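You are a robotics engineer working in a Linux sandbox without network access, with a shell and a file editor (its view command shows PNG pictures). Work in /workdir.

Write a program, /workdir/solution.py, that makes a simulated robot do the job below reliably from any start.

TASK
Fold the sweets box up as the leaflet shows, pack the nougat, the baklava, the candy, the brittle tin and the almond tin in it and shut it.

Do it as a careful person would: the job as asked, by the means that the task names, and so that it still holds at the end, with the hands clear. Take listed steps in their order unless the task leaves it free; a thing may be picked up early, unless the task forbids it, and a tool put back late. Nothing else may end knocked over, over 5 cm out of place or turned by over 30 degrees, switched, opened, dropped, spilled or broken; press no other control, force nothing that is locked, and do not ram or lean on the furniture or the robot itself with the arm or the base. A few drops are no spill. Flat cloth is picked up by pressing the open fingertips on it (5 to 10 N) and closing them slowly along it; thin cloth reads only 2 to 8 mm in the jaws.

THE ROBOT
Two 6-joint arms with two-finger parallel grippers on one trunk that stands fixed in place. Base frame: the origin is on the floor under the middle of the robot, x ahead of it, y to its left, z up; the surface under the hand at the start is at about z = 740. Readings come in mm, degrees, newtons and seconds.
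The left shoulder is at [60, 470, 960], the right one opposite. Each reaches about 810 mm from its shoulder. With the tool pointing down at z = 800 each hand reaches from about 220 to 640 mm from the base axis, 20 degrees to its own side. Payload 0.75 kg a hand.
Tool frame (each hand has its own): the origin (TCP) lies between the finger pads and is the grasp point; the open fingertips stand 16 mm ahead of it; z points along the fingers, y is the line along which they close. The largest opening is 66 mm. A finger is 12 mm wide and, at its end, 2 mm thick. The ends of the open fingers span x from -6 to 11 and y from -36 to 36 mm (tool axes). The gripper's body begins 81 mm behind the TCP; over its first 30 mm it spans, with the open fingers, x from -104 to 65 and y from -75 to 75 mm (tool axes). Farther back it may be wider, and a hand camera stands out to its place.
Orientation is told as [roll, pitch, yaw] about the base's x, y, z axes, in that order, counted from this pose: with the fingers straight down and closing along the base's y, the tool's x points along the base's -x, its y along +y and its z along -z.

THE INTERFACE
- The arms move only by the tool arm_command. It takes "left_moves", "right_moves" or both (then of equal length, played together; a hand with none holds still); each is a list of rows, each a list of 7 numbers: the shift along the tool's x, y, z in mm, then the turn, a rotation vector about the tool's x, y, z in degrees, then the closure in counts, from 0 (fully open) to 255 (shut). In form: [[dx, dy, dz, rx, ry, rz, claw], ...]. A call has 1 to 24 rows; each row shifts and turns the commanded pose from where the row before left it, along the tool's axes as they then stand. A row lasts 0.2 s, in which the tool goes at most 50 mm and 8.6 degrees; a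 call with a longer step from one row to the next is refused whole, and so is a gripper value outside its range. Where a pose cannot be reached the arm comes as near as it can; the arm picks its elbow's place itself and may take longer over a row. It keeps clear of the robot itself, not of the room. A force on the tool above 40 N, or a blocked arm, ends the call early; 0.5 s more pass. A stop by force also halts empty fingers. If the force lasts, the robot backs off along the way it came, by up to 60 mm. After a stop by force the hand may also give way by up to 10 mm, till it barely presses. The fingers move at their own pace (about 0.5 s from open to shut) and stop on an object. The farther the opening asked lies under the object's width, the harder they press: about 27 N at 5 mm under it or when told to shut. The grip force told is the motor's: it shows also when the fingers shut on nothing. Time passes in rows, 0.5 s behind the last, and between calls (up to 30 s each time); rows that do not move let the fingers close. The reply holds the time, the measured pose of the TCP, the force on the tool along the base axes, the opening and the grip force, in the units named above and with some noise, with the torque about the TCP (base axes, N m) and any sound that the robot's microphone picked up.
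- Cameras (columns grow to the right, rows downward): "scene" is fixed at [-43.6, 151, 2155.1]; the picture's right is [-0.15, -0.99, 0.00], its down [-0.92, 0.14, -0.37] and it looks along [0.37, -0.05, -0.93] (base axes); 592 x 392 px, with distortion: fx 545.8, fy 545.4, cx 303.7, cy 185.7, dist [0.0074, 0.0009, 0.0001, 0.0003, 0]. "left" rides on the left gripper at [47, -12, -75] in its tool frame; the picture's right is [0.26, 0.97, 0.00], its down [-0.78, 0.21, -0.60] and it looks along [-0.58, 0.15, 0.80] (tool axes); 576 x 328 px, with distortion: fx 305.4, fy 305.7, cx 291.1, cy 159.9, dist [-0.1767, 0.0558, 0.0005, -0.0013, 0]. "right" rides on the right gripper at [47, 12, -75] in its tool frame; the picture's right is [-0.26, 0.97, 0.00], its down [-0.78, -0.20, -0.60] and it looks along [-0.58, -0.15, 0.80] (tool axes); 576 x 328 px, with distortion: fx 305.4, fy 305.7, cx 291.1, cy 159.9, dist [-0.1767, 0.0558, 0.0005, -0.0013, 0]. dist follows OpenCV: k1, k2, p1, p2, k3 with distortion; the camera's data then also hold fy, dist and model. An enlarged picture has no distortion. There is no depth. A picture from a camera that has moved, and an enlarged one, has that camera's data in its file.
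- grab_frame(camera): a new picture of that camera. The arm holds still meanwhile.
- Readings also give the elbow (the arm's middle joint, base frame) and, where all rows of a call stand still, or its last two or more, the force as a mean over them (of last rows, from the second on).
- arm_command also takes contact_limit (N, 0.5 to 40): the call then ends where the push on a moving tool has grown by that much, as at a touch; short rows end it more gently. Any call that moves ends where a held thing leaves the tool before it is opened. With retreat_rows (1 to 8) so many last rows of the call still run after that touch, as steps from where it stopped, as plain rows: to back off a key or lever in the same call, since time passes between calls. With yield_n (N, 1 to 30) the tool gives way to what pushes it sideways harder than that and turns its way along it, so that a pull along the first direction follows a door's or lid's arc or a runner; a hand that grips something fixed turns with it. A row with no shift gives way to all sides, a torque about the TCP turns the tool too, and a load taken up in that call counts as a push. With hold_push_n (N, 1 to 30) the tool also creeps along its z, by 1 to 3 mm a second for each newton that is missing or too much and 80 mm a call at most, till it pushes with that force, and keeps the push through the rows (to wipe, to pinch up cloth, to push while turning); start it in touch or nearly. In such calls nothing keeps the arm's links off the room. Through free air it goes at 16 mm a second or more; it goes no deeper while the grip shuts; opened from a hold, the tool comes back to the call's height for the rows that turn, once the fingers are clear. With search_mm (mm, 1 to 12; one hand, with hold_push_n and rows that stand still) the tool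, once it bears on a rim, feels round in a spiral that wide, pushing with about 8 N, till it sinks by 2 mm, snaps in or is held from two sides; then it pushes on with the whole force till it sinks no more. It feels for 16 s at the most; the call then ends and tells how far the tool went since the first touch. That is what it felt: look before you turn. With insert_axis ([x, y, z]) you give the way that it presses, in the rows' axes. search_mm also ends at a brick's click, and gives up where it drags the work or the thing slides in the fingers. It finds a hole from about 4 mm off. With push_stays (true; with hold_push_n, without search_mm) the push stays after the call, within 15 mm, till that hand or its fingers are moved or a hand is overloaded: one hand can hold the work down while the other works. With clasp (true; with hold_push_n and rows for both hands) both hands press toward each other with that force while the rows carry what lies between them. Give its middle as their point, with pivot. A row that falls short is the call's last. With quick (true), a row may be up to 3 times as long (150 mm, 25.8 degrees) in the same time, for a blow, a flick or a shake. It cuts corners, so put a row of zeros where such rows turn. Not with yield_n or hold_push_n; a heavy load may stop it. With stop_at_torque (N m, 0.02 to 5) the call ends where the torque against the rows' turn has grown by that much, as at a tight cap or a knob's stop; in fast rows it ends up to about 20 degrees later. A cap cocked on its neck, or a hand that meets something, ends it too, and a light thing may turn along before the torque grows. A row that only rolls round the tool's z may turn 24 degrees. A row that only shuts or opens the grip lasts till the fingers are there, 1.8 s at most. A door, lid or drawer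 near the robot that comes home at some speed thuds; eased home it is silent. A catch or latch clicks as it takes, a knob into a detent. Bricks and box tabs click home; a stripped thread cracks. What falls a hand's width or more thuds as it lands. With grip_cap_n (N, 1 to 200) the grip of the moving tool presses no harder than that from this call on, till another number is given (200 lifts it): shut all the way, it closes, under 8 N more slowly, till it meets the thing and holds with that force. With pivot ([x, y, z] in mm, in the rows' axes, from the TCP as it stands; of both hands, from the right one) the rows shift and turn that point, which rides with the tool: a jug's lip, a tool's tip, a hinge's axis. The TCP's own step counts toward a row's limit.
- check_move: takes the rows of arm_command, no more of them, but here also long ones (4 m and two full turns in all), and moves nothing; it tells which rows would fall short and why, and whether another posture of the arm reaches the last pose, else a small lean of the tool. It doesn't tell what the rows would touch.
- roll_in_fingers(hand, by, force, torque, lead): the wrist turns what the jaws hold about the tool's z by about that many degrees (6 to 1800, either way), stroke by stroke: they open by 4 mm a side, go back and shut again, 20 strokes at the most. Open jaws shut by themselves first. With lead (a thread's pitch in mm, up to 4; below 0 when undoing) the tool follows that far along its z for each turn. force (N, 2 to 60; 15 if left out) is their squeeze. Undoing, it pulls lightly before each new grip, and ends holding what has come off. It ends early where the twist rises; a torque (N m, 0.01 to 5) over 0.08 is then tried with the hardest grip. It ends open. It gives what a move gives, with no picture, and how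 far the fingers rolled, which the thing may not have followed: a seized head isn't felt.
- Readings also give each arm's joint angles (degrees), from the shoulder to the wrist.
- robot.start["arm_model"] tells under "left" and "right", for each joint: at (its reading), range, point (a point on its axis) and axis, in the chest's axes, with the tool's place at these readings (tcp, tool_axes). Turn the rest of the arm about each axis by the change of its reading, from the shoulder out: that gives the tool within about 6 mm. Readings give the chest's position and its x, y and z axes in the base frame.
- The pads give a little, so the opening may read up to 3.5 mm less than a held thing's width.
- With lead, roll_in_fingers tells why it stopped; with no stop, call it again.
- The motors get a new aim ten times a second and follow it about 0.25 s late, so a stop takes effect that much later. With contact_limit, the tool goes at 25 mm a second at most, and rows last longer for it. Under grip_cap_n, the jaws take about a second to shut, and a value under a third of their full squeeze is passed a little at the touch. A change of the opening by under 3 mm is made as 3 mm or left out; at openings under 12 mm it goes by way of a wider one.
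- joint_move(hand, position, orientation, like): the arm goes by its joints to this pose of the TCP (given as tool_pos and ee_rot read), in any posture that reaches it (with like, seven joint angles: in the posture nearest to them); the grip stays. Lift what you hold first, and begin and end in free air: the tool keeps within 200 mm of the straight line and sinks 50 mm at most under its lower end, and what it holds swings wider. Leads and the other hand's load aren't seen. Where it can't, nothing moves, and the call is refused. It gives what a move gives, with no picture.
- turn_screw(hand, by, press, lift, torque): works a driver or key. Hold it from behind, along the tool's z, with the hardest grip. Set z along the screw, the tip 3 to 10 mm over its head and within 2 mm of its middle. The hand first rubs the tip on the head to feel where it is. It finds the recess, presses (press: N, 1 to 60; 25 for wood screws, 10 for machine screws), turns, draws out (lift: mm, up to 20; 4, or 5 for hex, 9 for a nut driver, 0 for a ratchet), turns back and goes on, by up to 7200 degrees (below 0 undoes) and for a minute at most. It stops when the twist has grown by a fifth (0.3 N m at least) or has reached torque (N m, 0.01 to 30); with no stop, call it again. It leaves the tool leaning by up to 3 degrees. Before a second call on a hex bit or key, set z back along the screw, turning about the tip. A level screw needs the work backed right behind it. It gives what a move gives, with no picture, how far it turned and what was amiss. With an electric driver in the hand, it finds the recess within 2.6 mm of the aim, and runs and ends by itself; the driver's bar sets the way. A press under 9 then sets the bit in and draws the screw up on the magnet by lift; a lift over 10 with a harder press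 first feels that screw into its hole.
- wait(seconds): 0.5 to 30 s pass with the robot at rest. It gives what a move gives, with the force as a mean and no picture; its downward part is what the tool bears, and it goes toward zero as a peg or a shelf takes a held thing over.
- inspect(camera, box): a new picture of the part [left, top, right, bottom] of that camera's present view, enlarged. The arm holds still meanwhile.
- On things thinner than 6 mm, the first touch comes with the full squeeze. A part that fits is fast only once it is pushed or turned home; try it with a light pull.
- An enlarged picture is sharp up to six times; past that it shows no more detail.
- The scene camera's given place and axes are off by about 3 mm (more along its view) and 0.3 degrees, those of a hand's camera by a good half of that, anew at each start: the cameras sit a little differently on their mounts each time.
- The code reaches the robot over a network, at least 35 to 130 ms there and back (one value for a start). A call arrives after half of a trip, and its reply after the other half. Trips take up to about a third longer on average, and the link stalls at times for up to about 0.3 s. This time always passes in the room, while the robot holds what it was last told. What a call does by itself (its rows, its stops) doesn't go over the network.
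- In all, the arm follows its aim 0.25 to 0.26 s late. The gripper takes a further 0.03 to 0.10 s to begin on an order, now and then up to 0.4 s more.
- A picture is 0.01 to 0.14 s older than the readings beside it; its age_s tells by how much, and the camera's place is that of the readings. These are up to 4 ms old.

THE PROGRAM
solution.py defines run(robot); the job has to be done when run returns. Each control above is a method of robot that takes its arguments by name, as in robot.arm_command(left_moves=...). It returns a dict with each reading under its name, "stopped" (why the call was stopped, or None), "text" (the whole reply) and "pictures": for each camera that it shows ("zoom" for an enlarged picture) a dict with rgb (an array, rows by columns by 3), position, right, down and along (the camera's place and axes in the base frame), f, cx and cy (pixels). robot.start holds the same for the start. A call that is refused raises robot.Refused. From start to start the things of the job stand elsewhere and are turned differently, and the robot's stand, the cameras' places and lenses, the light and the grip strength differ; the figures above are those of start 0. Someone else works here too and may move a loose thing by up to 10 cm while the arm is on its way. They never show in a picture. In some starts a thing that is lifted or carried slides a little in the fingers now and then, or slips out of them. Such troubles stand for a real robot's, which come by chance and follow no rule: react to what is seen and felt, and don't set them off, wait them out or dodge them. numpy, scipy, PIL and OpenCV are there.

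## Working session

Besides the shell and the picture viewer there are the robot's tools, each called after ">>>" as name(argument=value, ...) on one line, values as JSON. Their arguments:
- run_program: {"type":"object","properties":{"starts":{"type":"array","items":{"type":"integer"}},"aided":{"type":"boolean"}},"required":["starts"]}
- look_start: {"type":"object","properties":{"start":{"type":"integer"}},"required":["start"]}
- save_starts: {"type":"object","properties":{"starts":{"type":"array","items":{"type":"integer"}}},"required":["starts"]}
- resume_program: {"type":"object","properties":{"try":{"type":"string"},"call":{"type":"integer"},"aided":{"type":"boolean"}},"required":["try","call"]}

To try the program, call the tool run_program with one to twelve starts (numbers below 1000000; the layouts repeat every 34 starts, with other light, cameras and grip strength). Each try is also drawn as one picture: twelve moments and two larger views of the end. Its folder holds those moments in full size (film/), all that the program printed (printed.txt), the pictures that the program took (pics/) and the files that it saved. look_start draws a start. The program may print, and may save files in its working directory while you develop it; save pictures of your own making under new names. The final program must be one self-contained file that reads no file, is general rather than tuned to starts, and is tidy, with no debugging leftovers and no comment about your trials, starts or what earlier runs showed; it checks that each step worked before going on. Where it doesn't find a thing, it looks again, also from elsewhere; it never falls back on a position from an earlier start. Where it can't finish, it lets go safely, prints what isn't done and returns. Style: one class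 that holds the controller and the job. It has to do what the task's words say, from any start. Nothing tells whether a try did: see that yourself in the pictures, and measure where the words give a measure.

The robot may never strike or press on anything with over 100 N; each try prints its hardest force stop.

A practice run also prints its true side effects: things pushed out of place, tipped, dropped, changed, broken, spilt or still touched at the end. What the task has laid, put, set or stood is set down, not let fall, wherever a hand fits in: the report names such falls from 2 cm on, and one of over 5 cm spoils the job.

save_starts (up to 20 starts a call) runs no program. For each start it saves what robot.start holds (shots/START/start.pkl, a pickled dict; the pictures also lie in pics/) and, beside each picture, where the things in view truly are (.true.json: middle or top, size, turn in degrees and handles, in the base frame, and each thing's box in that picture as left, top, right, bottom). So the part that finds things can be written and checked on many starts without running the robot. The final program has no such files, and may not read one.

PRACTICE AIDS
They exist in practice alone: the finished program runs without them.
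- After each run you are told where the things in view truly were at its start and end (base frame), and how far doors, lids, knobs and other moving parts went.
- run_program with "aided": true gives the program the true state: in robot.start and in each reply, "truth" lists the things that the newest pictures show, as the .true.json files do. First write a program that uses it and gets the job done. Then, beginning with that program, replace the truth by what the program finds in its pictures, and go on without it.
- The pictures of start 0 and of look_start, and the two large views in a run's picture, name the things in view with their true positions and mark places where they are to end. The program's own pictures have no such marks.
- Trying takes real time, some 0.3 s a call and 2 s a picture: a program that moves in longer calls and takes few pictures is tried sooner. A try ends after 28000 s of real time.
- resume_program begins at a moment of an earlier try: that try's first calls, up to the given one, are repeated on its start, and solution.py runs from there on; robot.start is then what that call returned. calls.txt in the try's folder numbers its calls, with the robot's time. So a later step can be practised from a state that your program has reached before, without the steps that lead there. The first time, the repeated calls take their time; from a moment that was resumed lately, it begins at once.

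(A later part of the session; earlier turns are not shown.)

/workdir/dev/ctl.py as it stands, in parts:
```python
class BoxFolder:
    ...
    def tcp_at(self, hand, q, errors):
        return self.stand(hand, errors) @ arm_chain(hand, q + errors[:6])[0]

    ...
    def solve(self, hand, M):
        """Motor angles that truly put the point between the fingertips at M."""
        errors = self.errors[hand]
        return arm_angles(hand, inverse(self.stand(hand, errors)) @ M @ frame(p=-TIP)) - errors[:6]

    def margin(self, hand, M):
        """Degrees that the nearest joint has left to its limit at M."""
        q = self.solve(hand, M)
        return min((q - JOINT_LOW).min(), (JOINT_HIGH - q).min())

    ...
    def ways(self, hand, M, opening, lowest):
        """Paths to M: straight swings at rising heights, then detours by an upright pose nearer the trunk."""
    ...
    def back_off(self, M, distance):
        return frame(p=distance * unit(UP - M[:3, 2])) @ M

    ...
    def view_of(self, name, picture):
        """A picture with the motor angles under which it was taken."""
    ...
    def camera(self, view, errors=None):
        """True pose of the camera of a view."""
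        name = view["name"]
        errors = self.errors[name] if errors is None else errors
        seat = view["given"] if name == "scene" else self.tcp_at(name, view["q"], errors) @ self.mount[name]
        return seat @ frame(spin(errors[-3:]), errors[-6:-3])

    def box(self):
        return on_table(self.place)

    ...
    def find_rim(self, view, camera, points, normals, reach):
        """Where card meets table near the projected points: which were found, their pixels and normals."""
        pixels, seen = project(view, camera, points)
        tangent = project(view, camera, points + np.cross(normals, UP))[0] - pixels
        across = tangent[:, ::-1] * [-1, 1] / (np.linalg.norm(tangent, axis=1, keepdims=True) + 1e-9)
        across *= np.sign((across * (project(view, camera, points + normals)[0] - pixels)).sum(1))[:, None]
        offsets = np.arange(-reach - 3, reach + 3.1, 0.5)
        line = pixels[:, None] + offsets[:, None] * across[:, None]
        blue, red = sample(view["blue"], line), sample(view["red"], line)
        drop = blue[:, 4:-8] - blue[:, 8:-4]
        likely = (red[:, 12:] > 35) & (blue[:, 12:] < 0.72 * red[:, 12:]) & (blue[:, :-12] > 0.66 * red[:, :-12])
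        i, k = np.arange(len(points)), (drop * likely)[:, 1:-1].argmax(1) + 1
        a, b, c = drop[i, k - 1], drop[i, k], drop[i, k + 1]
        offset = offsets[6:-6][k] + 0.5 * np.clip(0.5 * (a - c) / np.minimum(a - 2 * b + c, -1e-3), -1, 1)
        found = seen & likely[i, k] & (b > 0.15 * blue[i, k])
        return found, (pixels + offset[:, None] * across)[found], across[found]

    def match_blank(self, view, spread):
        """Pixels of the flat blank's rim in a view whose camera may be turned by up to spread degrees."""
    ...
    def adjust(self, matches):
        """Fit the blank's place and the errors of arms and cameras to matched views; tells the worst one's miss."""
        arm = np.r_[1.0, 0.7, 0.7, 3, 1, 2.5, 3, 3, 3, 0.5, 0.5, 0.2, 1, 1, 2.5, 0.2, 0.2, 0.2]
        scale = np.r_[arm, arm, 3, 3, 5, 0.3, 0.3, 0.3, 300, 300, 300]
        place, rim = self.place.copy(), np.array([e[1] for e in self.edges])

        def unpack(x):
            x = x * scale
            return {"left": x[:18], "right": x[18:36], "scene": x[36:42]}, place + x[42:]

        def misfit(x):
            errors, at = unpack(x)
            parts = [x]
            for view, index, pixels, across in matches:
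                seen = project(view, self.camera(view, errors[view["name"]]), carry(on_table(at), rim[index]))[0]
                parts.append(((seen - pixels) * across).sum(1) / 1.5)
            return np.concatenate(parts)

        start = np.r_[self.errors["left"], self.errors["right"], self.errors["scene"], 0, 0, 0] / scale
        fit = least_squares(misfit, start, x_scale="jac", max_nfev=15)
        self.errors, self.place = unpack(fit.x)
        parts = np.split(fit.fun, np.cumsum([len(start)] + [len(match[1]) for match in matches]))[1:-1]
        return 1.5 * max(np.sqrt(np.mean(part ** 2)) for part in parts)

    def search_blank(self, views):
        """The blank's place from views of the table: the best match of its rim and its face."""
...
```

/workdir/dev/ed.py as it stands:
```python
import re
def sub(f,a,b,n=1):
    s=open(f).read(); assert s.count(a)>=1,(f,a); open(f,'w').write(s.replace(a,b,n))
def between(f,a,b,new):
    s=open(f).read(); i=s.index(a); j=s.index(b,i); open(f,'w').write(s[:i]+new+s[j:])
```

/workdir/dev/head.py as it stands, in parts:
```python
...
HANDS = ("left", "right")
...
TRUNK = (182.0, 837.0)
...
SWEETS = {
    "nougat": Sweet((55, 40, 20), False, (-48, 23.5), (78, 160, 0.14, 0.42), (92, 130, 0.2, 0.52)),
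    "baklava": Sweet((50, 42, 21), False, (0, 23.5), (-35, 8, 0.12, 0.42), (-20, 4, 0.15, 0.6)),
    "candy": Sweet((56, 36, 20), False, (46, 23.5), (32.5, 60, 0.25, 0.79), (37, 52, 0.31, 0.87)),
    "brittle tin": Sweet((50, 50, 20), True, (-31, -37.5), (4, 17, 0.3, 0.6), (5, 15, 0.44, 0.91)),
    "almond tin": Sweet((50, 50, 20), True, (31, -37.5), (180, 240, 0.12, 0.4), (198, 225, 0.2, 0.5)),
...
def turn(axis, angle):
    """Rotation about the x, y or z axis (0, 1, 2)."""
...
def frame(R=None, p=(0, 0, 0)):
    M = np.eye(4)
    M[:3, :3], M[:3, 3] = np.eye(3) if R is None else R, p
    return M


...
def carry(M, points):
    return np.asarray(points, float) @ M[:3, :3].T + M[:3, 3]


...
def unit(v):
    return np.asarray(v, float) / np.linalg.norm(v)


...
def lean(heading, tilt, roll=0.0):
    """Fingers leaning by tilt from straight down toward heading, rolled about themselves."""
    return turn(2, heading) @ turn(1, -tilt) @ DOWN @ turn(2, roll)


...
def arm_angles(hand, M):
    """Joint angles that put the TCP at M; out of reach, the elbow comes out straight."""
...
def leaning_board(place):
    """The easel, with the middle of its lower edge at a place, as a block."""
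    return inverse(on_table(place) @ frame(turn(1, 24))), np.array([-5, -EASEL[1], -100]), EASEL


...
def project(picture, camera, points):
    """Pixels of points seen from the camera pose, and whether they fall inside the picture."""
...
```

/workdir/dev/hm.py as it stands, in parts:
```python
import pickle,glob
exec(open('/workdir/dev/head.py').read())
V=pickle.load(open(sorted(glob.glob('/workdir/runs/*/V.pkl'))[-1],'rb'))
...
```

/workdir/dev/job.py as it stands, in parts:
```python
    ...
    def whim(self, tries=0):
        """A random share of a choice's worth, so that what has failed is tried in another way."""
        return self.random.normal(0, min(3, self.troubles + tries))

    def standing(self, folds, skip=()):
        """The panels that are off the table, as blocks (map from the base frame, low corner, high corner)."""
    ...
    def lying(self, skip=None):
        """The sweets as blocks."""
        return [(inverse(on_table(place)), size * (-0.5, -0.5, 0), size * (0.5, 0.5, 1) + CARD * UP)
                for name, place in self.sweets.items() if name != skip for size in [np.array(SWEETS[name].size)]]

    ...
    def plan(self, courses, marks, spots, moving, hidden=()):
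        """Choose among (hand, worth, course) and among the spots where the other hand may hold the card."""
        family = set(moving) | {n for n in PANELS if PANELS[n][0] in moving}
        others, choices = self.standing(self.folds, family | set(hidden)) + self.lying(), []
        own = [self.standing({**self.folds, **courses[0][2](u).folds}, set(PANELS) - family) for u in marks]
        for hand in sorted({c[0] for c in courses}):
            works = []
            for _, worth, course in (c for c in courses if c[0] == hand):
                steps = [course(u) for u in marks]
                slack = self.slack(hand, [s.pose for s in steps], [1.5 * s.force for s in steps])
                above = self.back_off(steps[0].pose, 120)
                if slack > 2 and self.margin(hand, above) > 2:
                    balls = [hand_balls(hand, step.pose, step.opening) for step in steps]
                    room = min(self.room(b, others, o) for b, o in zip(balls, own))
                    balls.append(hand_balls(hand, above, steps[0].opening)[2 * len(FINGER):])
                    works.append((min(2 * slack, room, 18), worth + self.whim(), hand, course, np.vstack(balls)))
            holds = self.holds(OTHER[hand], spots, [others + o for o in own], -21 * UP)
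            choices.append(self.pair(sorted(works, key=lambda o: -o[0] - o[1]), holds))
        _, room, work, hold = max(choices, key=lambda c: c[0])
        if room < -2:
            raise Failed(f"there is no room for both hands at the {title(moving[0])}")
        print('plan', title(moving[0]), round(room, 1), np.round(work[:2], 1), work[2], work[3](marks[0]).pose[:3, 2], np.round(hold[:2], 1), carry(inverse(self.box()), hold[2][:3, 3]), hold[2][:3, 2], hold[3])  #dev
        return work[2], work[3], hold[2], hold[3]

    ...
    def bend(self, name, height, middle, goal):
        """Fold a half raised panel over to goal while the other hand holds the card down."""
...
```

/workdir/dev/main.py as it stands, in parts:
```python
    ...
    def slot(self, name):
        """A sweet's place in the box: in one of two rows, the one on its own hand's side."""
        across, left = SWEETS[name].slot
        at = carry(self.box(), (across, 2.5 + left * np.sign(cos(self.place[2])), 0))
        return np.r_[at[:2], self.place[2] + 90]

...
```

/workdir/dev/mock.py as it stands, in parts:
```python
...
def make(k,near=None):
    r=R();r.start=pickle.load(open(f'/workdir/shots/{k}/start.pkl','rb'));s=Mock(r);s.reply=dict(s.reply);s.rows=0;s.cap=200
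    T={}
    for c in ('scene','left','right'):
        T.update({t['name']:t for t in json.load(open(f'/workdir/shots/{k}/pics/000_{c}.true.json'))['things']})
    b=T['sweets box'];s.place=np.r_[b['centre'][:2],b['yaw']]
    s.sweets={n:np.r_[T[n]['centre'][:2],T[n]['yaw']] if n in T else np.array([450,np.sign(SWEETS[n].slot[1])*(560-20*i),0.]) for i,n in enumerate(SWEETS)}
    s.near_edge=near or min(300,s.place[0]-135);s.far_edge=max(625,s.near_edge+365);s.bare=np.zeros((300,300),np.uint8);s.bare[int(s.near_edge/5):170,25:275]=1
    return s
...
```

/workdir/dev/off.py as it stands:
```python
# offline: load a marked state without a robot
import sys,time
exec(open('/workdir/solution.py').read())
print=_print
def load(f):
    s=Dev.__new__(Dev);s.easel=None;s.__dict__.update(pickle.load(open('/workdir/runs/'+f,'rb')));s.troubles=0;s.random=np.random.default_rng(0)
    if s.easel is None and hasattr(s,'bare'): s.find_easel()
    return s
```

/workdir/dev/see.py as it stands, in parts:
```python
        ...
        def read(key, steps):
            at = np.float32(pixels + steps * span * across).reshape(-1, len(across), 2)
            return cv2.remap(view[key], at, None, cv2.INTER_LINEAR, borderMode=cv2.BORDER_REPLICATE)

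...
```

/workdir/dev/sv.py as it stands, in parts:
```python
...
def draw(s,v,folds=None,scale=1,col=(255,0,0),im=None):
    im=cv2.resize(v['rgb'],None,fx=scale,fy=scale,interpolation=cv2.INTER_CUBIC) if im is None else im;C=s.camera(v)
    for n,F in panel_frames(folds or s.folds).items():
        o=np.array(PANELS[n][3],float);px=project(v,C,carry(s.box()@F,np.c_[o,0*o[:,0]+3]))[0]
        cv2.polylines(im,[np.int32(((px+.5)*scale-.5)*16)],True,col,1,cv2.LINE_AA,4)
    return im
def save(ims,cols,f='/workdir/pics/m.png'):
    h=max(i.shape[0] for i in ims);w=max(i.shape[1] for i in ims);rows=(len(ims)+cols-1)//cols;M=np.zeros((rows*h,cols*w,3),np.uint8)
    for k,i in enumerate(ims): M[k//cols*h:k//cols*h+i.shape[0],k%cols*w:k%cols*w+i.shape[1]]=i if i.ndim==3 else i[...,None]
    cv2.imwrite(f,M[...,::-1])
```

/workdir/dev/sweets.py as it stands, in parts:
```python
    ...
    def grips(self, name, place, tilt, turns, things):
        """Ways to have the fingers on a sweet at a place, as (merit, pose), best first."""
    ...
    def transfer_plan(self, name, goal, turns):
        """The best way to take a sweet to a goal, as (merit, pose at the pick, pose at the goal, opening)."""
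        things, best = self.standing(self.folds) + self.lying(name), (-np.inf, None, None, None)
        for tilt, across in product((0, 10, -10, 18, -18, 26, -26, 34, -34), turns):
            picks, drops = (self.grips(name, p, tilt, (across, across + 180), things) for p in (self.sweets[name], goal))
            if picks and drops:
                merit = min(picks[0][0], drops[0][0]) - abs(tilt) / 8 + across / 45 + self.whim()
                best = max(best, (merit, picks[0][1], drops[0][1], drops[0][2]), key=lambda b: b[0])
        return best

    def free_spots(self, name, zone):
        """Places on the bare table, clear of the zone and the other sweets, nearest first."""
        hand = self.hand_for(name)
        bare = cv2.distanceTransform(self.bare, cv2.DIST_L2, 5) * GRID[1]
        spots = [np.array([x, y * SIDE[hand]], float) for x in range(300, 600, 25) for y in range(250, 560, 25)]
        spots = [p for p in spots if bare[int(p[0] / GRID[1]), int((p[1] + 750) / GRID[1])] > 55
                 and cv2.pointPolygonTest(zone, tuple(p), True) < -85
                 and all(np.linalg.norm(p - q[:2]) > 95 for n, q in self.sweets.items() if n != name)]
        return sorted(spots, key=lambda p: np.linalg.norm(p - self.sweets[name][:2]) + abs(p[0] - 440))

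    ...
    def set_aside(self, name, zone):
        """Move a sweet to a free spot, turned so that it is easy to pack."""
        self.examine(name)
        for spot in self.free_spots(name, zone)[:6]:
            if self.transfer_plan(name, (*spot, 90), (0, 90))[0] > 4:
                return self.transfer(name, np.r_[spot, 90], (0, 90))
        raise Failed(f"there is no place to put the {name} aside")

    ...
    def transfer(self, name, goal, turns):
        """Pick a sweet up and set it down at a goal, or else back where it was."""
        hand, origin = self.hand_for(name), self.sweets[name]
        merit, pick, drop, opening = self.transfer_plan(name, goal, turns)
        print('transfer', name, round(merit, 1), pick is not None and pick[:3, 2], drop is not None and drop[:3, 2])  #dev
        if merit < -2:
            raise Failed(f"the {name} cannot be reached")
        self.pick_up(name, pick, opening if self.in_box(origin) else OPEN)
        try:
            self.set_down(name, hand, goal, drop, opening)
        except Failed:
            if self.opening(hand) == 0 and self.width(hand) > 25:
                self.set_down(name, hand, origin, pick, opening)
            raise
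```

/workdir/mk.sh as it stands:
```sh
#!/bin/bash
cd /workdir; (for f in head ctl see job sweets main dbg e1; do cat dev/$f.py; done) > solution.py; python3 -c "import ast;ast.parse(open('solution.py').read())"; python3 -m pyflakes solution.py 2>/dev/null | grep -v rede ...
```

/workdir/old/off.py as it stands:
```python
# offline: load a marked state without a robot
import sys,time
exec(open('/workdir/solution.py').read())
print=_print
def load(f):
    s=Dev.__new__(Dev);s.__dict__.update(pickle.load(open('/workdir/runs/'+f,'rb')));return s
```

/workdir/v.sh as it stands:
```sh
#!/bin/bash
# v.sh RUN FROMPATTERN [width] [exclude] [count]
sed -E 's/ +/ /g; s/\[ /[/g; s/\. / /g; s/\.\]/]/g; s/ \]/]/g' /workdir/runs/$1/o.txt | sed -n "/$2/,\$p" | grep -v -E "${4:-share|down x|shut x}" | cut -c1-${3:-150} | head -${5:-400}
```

View /workdir/pics/m.png

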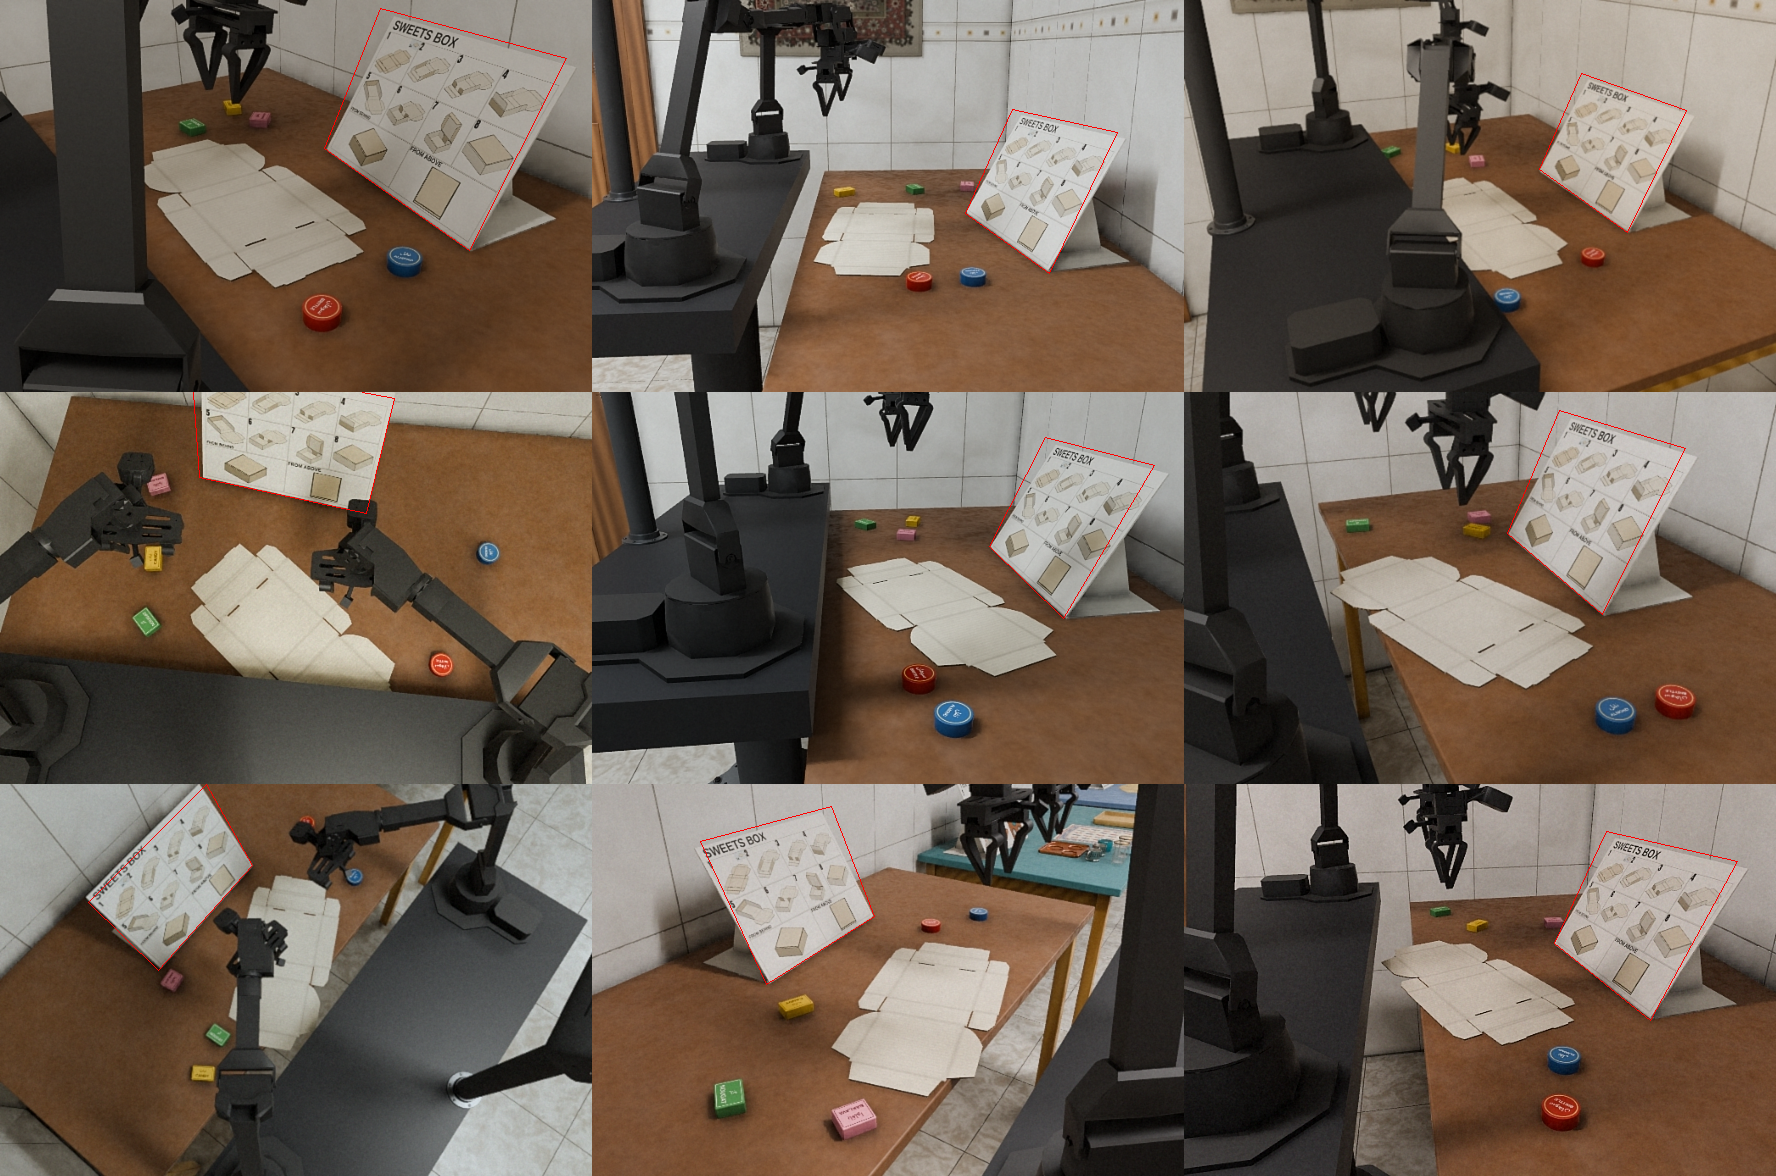

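```bash
cd /workdir; python3 - <<'E'
exec(open('dev/ed.py').read())
sub('dev/head.py','frame(turn(1, 24))','frame(turn(1, 27))')
sub('dev/mock.py','s.far_edge=max(625,s.near_edge+365);','s.easel=leaning_board((max(625,s.near_edge+365),0,0));')
between('dev/sweets.py','''        things, best = self.standing(self.folds) + self.lying(name), (-np.inf, None, None, None)''','''    def free_spots''','''        things, best = self.standing(self.folds) + self.lying(name), (-np.inf, None, None, None)
        for twist, tilt, across in product((0, 12, -12, 20, -20), sorted(range(-48, 49, 8), key=abs), turns):
            cost = abs(tilt) / 8 + abs(twist) / 4 - across / 45
            if best[0] > 19 - cost or twist and (best[0] > 5 or SWEETS[name].round):
                continue
            picks, drops = (self.grips(name, place, tilt, (across, across + 180), things)
                            for place in (self.sweets[name] + (0, 0, twist), goal))
            if picks and drops:
                merit = min(picks[0][0], drops[0][0]) - cost + self.whim()
                best = max(best, (merit, picks[0][1], drops[0][1], drops[0][2]), key=lambda b: b[0])
        return best

''')
sub('dev/sweets.py','''        for spot in self.free_spots(name, zone)[:6]:
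            if self.transfer_plan(name, (*spot, 90), (0, 90))[0] > 4:
                return self.transfer(name, np.r_[spot, 90], (0, 90))
''','''        for enough, spot in product((4, -2), self.free_spots(name, zone)[:12:3]):
            if self.transfer_plan(name, (*spot, 90), (0, 90))[0] > enough:
                return self.transfer(name, np.r_[spot, 90], (0, 90))
''')
sub('dev/sweets.py','        if merit < -2:\n','        if merit < -5:\n')
E
./mk.sh; cat > /tmp/e.py <<'E'
exec(open('/workdir/dev/off.py').read())
s=load('056_start6/step5.pkl');s.easel=leaning_board((655,-25,6))
zone=s.zone([s.place])
for name,p in (('baklava',(676,336)),('candy',(704,298)),('candy',(730,260)),('candy',(654,238)),('candy',(740,400)),('brittle tin',(700,-300))):
  keep=s.sweets[name];o=[]
  for yaw in range(0,180,15) if 'tin' not in name else (0,):
    s.sweets[name]=np.r_[p,yaw];t=time.time()
    a=s.transfer_plan(name,s.slot(name),(0,))[0]
    b=s.transfer_plan(name,(*s.free_spots(name,zone)[0],90),(0,90))
    o.append(f'{yaw}:{a:.0f}/{b[0]:.0f}'+(f'@{np.degrees(np.arccos(-b[1][2,2])):.0f}' if b[1] is not None else ''))
  s.sweets[name]=keep;print(name,p,*o,round(time.time()-t,1))
E
python3 /tmp/e.py; ./v.sh 056_start1 'MARK step5' 170 'share' 14; ./v.sh 056_start1 'MARK step2' 100 'xx' 400 | grep -B4 -A2 "cannot reach" | head -20;  ./v.sh 056_start6 'MARK step2' 150 'xx' 400 | grep -B4 -A2 "stopped in" | head -20
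```

```text
easel (np.float32(0.96520317), (np.float64(655.0), np.float64(-25.0), 6))
baklava (676, 336) 0:-2/17@24 15:-0/17@24 30:3/16@32 45:3/10@24 60:3/12@16 75:0/14@16 90:3/13@16 105:3/11@16 120:3/15@32 135:3/17@24 150:-2/17@24 165:-inf/17@24 0.2
candy (704, 298) 0:-inf/-11@24 15:-inf/-2@48 30:-inf/3@48 45:-inf/2@40 60:-inf/3@24 75:-inf/-1@32 90:-inf/-6@24 105:-inf/-1@40 120:-inf/7@40 135:-inf/8@40 150:-inf/6@32 165:-inf/2@32 0.6
candy (730, 260) 0:-inf/2@40 15:-inf/-13@48 30:-inf/-18@48 45:-inf/-2@40 60:-inf/2@40 75:-inf/3@40 90:-inf/-0@40 105:-inf/-15@48 120:-inf/-16@48 135:-inf/0@40 150:-inf/4@40 165:-inf/5@40 0.2
candy (654, 238) 0:-inf/15@32 15:-inf/6@48 30:-inf/11@24 45:-inf/14@24 60:-inf/9@32 75:-inf/9@32 90:-inf/6@32 105:-inf/6@40 120:-inf/16@32 135:-inf/17@24 150:-inf/14@32 165:-inf/13@32 0.2
candy (740, 400) 0:-inf/8@32 15:-inf/10@40 30:-inf/5@40 45:-inf/3@40 60:-inf/6@40 75:-inf/4@40 90:-inf/5@40 105:-inf/8@40 120:-inf/3@40 135:-inf/6@48 150:-inf/10@48 165:-inf/8@40 0.2
brittle tin (700, -300) 0:10/16@32 1.5
MARK step5 call 788 t 1342.8 real 1466
tow (array([0., -25., 3]), array([0., 0., -1]))
792 dragged tip [-7.7 42.4 5] e [4.8 -2.5 2] F [-0.5 -8.5 12.2] w 39.6 | 393 -7 741 1.0 inner=94.4 front=89.4 rim=84.7 fear-=89.6 side-=88.9 fear+=89.6 side+=88.9 bear-=8
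802 SEE [391.3 -7.7 0.4] err [-1.9 -0.4 -0.3] rim=80(85) inner=99(94) lid=4(10) flap=83(80) wing-=86(89)
805 SWEET nougat [507.6 356.3 91.4] 0.9 true [507.0, 357.0, 750.0, 92.0, 0]
transfer nougat 16.2 [0 0 -1] [0 0 -1]
808 SWEET nougat [508.2 356.5 92.1] 0.9 true [507.0, 357.0, 750.0, 92.0, 0]
813 grip 5.8 tip [123.7 362.4 8.9] e [4.4 -1.1 1.9] F [1.1 -0.4 -0.5] w 54.8 | 393 -7 741 1.0 wing+=90.7 lid=9.7 flap=80.3 rim=84.7 fear+=89.6 front=89.4 bear+=84.9 back=
817 SWEET nougat 29.0 [340.9 19 92.3] 1.2 true [340.0, 19.0, 776.0, 90.0, 0]
820 set tip [-43 25.5 12.5] e [2.9 0.6 2.5] F [1 -0.2 -0.5] w 54.8 | 393 -7 741 1.0 side-=88.9 bear-=85.2 back=39.2 fear-=89.6 inner=94.4 bear+=84.9 rim=84.7 front=89.4 s
825 SWEET nougat [344.7 17.5 88.6] 1.0 true [346.0, 18.0, 753.0, 89.0, 0]
834 SEE [391.5 -7.6 0.4] err [-1.5 -0.1 -0.3] rim=80(85) inner=99(94) back=40 lid=9(10) wing-=85(89)
837 SWEET baklava [656.9 302.4 45.9] 0.9 true [657.0, 304.0, 750.0, 46.0, 0]
840 SWEET baklava [657 302.7 46] 1.0 true [657.0, 304.0, 750.0, 46.0, 0]
 share 0.63
491 SEE [395.1 -69 0.9] err [-2.1 -0.7 -0.5] rim=80(85) inner=99(94) wing+=21(20)
plan right wing 8.7 [8.7 5.5] left [-0.4 -0.3 -0.9] [9.6 -6.8] [-3.1 185.8 5.6] [0.4 0.4 -0.8] 66.0
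tight route left 0
Trouble: the left hand cannot reach where it has to go
 share 0.63
500 SEE [395 -69.2 1] err [-2.2 -0.7 -0.3] rim=80(85) inner=99(94) wing+=20(20)
plan right wing 9.0 [9 4.8] left [-0.4 -0.3 -0.9] [9.8 -6.8] [-3.1 185.8 5.6] [0.4 0.4 -0.8] 66.0
tight route left 0
Trouble: the left hand cannot reach where it has to go
 share 0.63
509 SEE [394.9 -69 0.9] err [-2.3 -0.5 -0.4] rim=80(85) inner=99(94) wing+=20(20)
MARK right_wing call 502 t 859.3 real 881
pinch left wing ('left', -25, 0, 1) 14.2
511 down x -3.5 tip [-101.5 204 1] e [-0.1 0.1 -0.1] F [0.8 -1.8 19.6] w 51.2 | 397 -73 742 5.0 bear-=78.5 wing+=91.2 bear+=84.8 side-=88.9 rim=83.6
512 shut x -4.0 z 2.4 p 24 g 14.1 tip [-97.7 203.9 1.2] e [1.3 0.9 0.1] F [-6.1 1 28.2] w 44.5 | 398 -73 742 5.0 bear-=78.5 wing+=91.2 bear+=84.8 side
Trouble: stopped in row 8 (left hand): the force on the tool passed its limit at 40 N (the readings are from after the stop); the commanded pose is no
 share 0.61
526 SEE [404.4 -76.7 3.8] err [0.2 -0.2 -0.2] rim=80(84) inner=99(96) wing-=9(10)
```

```bash
cd /workdir; cat > /tmp/e.py <<'E'
exec(open('/workdir/dev/off.py').read())
s=load('056_start1/bears.pkl');L=pickle.load(open('/workdir/runs/056_start1/log.pkl','rb'))
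c,k,r,goal,place,folds=L[490];s.reply=r;s.goal=goal;s.place,s.folds=L[491][4:6];s.say=s.rep=lambda *a:0
def eng(hand,step,hold,spread,opening=0):
    push = unit(step.force * (1, 1, 0));wide = frame(p=-push * 7) @ step.pose;M=s.back_off(wide,120)
    print(hand,s.solve(hand,s.goal[hand]),s.solve(hand,M),M[:3,3],s.margin(hand,M))
    for p in list(s.ways(hand,M,30,90))[:8]:
        m=[s.margin(hand,X) for X,_,_ in p];i=np.argmin(m);print(len(p),i,m[i],s.solve(hand,p[i][0]))
    raise SystemExit
s.engage=eng
s.bend(('wing',1),42,228,141)
E
python3 /tmp/e.py
```

```text
easel (np.float32(0.97166735), (np.float64(655.0), np.float64(-115.0), -8))
plan right wing 8.7 [8.7 5.5] left [-0.4 -0.3 -0.9] [ 9.6 -6.8] [ -3.1 185.8   5.6] [ 0.4  0.4 -0.8] 66.0
left [  14.3   15.1   86.4   23.6   83.  -101.8] [ 20.3  70.   11.2  28.8 117.9 123.3] [522.5 192.1 869.1] -2.8279506214402303
29 28 -2.8279506214402303 [ 20.3  70.   11.2  28.8 117.9 123.3]
29 28 -2.8279506214402303 [ 20.3  70.   11.2  28.8 117.9 123.3]
30 27 -2.8279506214402303 [ 20.2  65.   11.2  30.1 122.  122. ]
31 27 -3.942696061778477 [ 20.3  60.7  11.2  31.5 125.9 126.6]
34 29 -7.483355516568622 [ 20.4  56.7  11.2  33.  129.5 131. ]
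36 29 -11.245606239774958 [ 20.2  51.8  11.2  35.2 133.2 129.7]
33 32 -2.8279506214402303 [ 20.3  70.   11.2  28.8 117.9 123.3]
30 29 -2.8279506214402303 [ 20.3  70.   11.2  28.8 117.9 123.3]
```

```bash
cd /workdir; python3 - <<'E'
exec(open('dev/ed.py').read())
sub('dev/job.py','above = self.back_off(steps[0].pose, 120)','above = self.back_off(frame(p=-10 * unit(steps[0].force * (1, 1, 0))) @ steps[0].pose, 120)')
sub('dev/head.py','return np.asarray(v, float) / np.linalg.norm(v)','return np.asarray(v, float) / max(np.linalg.norm(v), 1e-9)')
E
./mk.sh; cat runs/056_start2/o.txt | head; cat runs/056_start2/pics/006_left.json; cat > dev/cal2.py <<'E'
exec(open('/workdir/dev/sv.py').read())
import json
def calviews(run,upto=34):
    s=load(run+'/end.pkl');V=[]
    for f in sorted(glob.glob(f'/workdir/runs/{run}/pics/*.png')):
        n,name=f.split('/')[-1][:-4].split('_')[:2]
        if name=='zoom': break
        p=json.load(open(f[:-4]+'.json'));p['rgb']=cv2.imread(f)[...,::-1].copy();V.append(s.view_of(name,p))
        if len(V)==18: break
    return s,V
def recal(s,V):
    s.errors={n:0*e for n,e in s.errors.items()};s.place=s.search_blank(V[:4]);M=[]
    for v in V[3:]:
        h=v['name'];m=s.match_blank(v,0 if h=='scene' else 6 if sum(k[0]['name']==h for k in M)<2 else 2)
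        if m: M.append(m);miss=s.adjust(M)
    return M,miss
def misses(s,M):
    rim=np.array([e[1] for e in s.edges])
    return [((project(v,s.camera(v),carry(s.box(),rim[i]))[0]-px)*ac).sum(1) for v,i,px,ac in M]
E
cat > /tmp/e.py <<'E'
exec(open('/workdir/dev/cal2.py').read())
s,V=calviews('056_start2');M,miss=recal(s,V);print(miss,s.place,s.tr['sweets box']);ims=[]
for m,e in zip(M,misses(s,M)):
    print(m[0]['name'],len(e),np.sqrt(np.mean(e**2)).round(2),np.percentile(abs(e),(50,75,95)))
    im=draw(s,m[0])
    for p,x in zip(m[2],e): cv2.circle(im,tuple(np.int32(p)),2,(0,200,0) if abs(x)<1.5 else (0,0,255),-1)
    ims.append(im)
save(ims,4)
E
python3 /tmp/e.py
```

```text
calibrated sllllllsrrrrrrs 2.25 [ 303.9 -142.2    2.9]
calibrated sllllllsrrrrrrs 2.16 [ 304.3 -142.4    2.9]
calibrated sllllllsrrrrrrs 2.17 [ 304.1 -142.6    3. ]
Stopped, because the blank cannot be made out. Not done: finding the blank, laying it square, the side walls, the front wall, the back wall and the lid, packing, shutting.
MARK end call 119 t 196.4 real 172
{"position": [309.7, 306.7, 971.8], "right": [0.9239, -0.1238, 0.3621], "down": [-0.348, -0.6652, 0.6605], "along": [0.1592, -0.7363, -0.6577], "f": 305.4, "cx": 291.1, "cy": 159.9, "fy": 305.7, "dist": [-0.1767, 0.0558, 0.0005, -0.0013, 0], "model": "radial", "age_s": 0.096}2.2459915165131528 [ 303.9 -142.2    2.9] {'name': 'sweets box', 'centre': [303.0, -140.0, 741.0], 'size': [168.0, 168.0, 3.0], 'yaw': 3.0, 'tilt': 0, 'foot_top_z': [740.0, 743.0]}
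scene 179 0.18 [0.1 0.2 0.3]
left 175 1.15 [0.8 1.3 2.2]
left 178 1.16 [0.5 0.8 2.9]
left 117 1.11 [0.8 1.1 2.2]
left 120 1.59 [1.3 1.6 2.9]
left 109 1.82 [0.6 0.9 4.6]
left 121 2.25 [1.1 2.6 4.7]
scene 182 0.17 [0.1 0.2 0.3]
right 175 0.26 [0.1 0.3 0.5]
right 133 0.27 [0.1 0.2 0.5]
right 141 0.21 [0.1 0.2 0.4]
right 185 0.28 [0.2 0.3 0.6]
right 121 0.29 [0.2 0.3 0.8]
right 141 0.27 [0.2 0.3 0.6]
scene 174 0.16 [0.1 0.2 0.3]
```

View /workdir/pics/m.png

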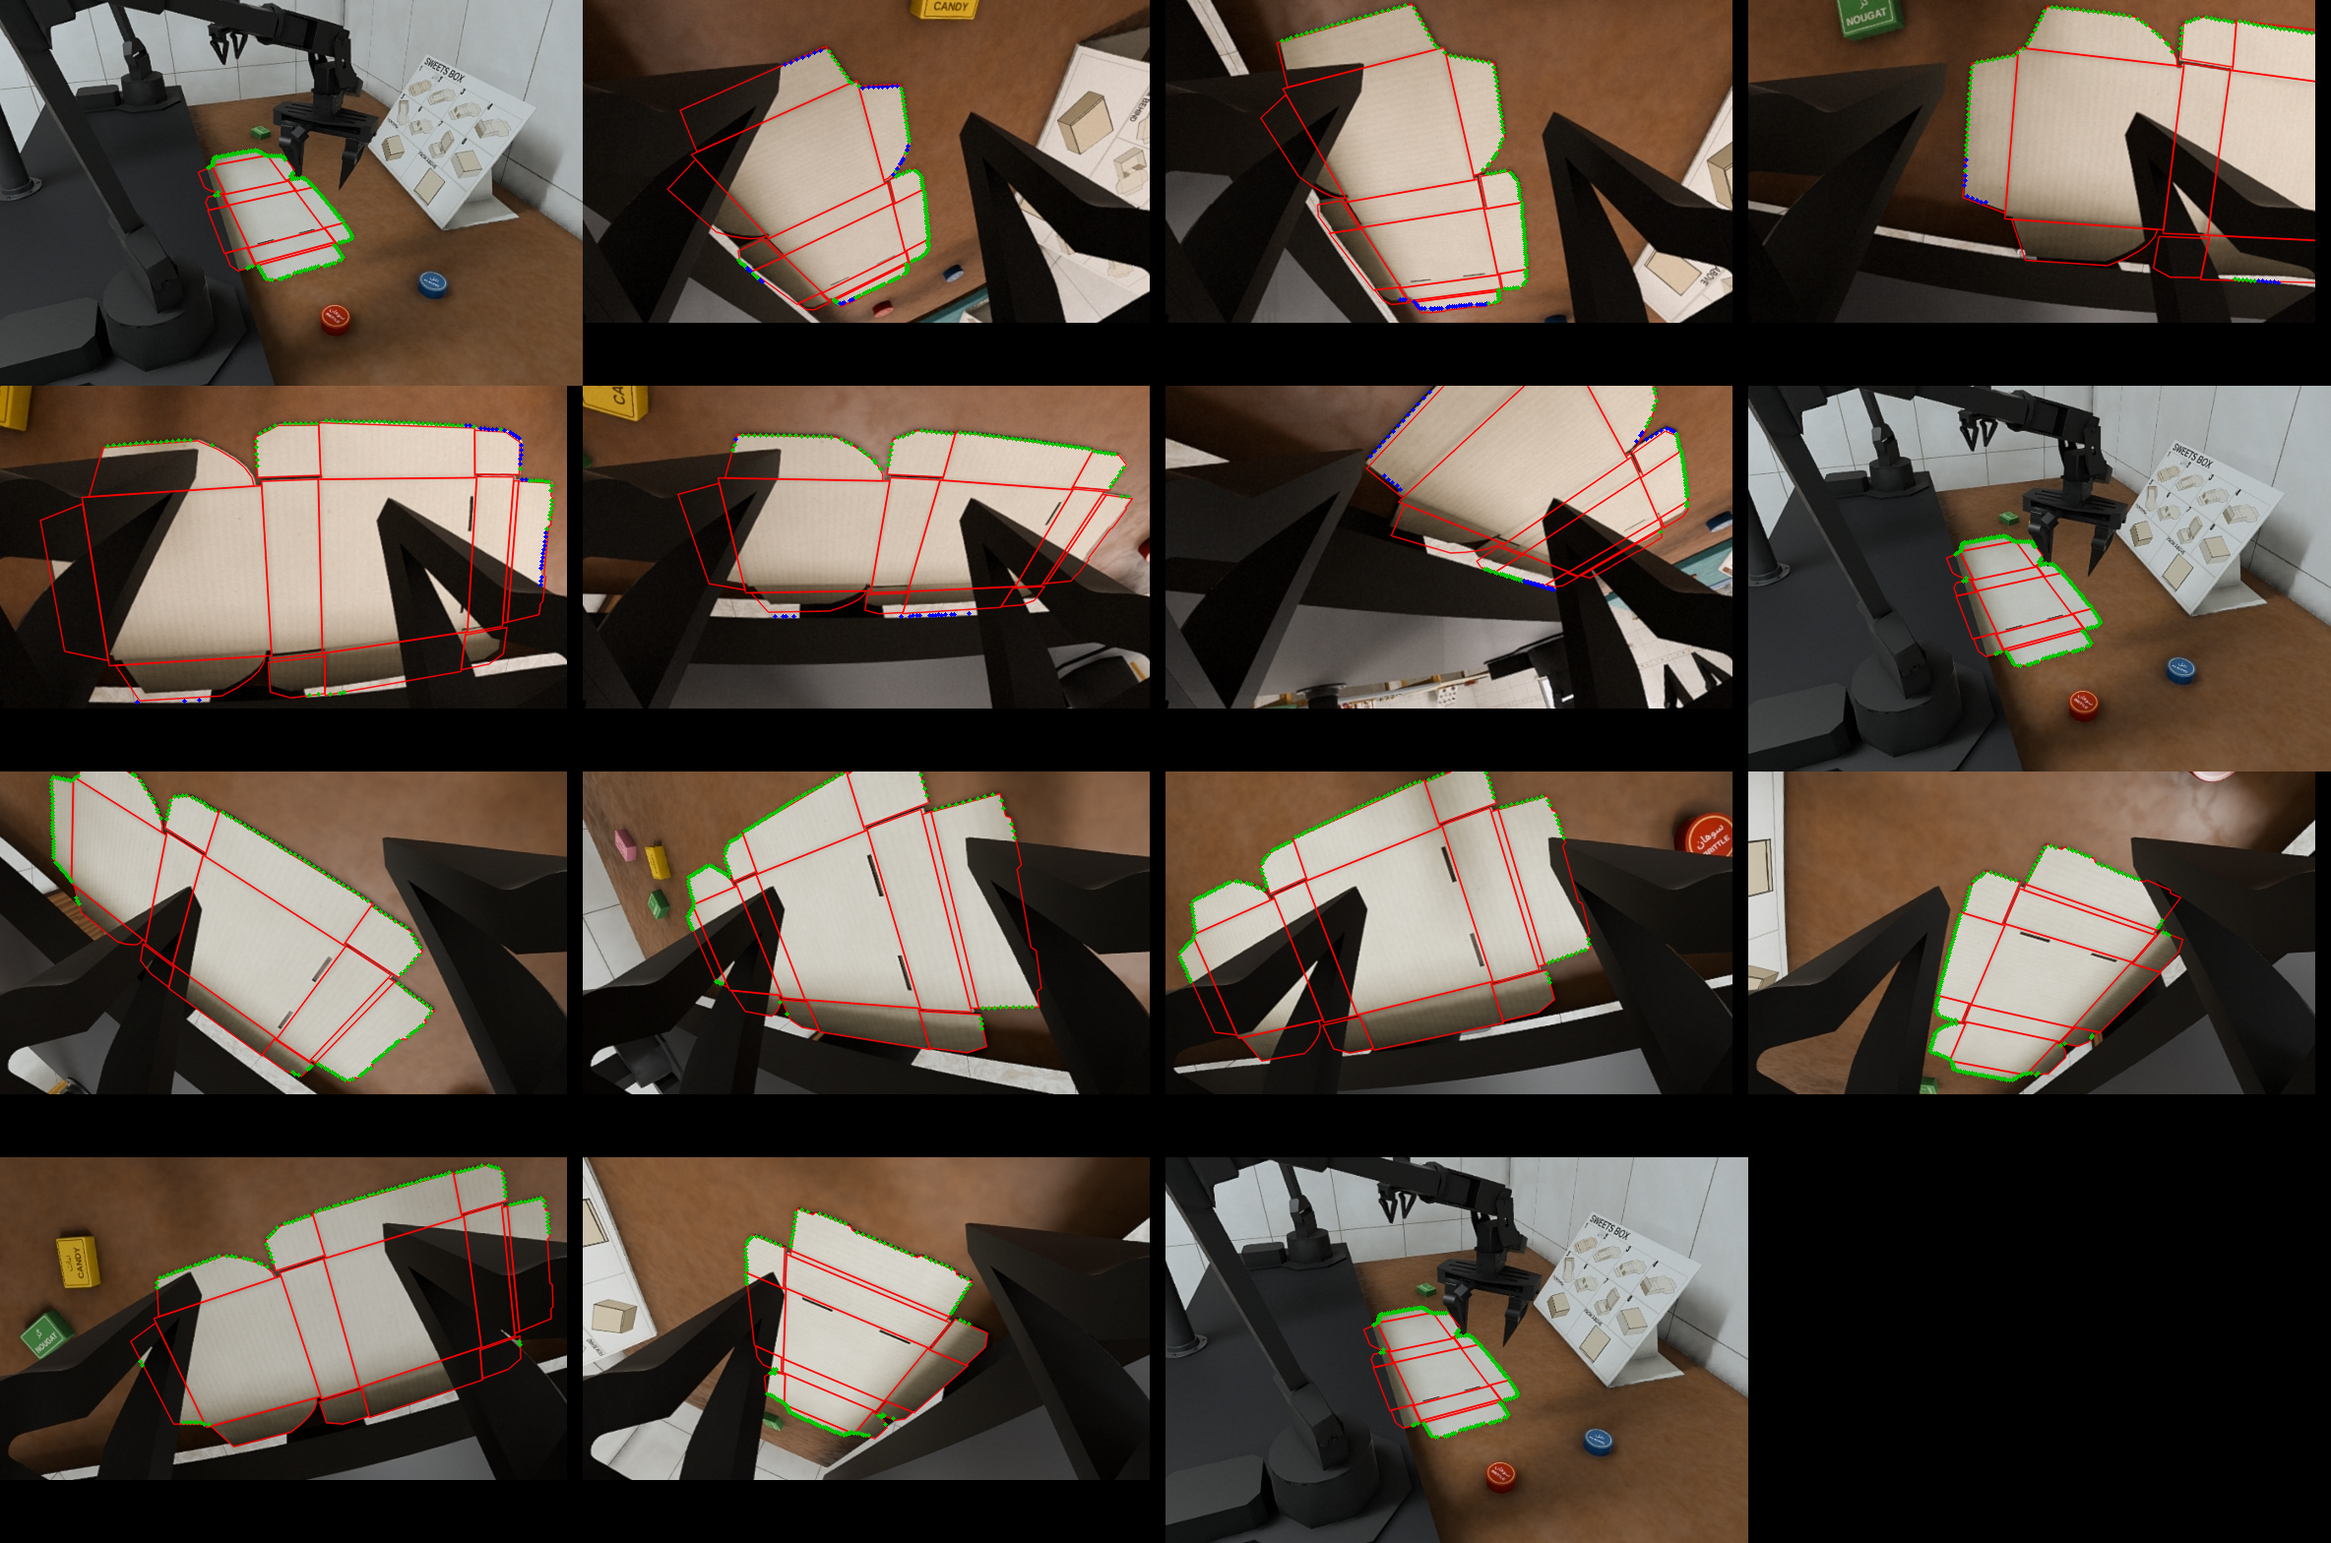

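```bash
cd /workdir; python3 - <<'E'
exec(open('dev/ed.py').read())
sub('dev/ctl.py','found = seen & likely[i, k] & (b > 0.15 * blue[i, k])','found = seen & likely[i, k] & (b > 0.15 * blue[i, k]) & (points[:, 0] > TRUNK[0] + 45)')
sub('dev/ctl.py','''                parts.append(((seen - pixels) * across).sum(1) / 1.5)
''','''                miss = ((seen - pixels) * across).sum(1) / 1.5
                parts.append(miss / (1 + miss ** 2) ** 0.3)
''')
sub('dev/ctl.py','max_nfev=15)','max_nfev=25)')
sub('dev/ctl.py','return 1.5 * max(np.sqrt(np.mean(part ** 2)) for part in parts)','return 1.5 * max(np.percentile(abs(part), 70) for part in parts)')
E
./mk.sh; cat > /tmp/e.py <<'E'
exec(open('/workdir/dev/cal2.py').read())
for k in (2,18,1,6,15,3,5):
    s,V=calviews(f'056_start{k}');old={h:s.errors[h].copy() for h in HANDS};t=time.time();M,miss=recal(s,V);print(k,len(M),round(miss,2),s.place,round(time.time()-t),*[np.sqrt(np.mean(e**2)).round(2) for e in misses(s,M)])
    X=frame(lean(0,0),(400,0,760));print('  ',*[(s.tcp_at(h,q,s.errors[h])-s.tcp_at(h,q,old[h]))[:3,3] for h in HANDS for q in [arm_angles(h,X)]])
E
python3 /tmp/e.py | grep -v easel
```

```text
2 15 0.26 [ 299.6 -139.5    3.3] 5 0.19 0.22 0.22 0.24 0.23 0.24 0.24 0.16 0.21 0.21 0.2 0.22 0.2 0.25 0.16
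   [-3.3  2.2 -8.2] [-5.4  3.8  0.9]
18 15 0.32 [324.7  38.  141.4] 5 0.15 0.18 0.22 0.22 0.18 0.34 0.32 0.15 0.15 0.23 0.2 0.57 0.2 0.24 0.15
   [-0.4  0.1  0.6] [-0.1 -0.3 -0.3]
1 15 0.48 [425.9 -40.6  -3.5] 6 0.16 0.29 0.26 0.21 0.24 0.21 0.28 0.15 0.52 0.35 0.35 0.29 0.45 0.25 0.17
   [-0.  0.  0.] [-0.   0.  -0.1]
6 15 0.31 [398.8 -67.6  21.1] 5 0.14 0.23 0.2 0.24 0.24 0.23 0.27 0.14 0.24 0.26 0.28 0.22 0.17 0.18 0.18
   [-0.  0. -0.] [0.  0.1 0.1]
15 15 0.29 [ 332.6   64.  -175.9] 5 0.18 0.27 0.21 0.26 0.2 0.27 0.27 0.19 0.24 0.23 0.23 0.25 0.28 0.34 0.19
   [ 0.4 -0.2 -0.2] [ 0.5 -0.1 -0.3]
3 15 0.41 [421.9 -99.6  21.1] 5 0.17 0.25 0.24 0.23 0.32 0.26 0.3 0.18 0.23 0.28 0.23 0.4 0.24 0.34 0.18
   [-0.  -0.   0.1] [-0. -0.  0.]
5 15 0.37 [473.7  -0.8  15.1] 5 0.19 0.28 0.22 0.26 0.23 0.23 0.22 0.18 0.36 0.24 0.33 0.41 0.29 0.3 0.2
   [ 0. -0. -0.] [ 0. -0.  0.]
```

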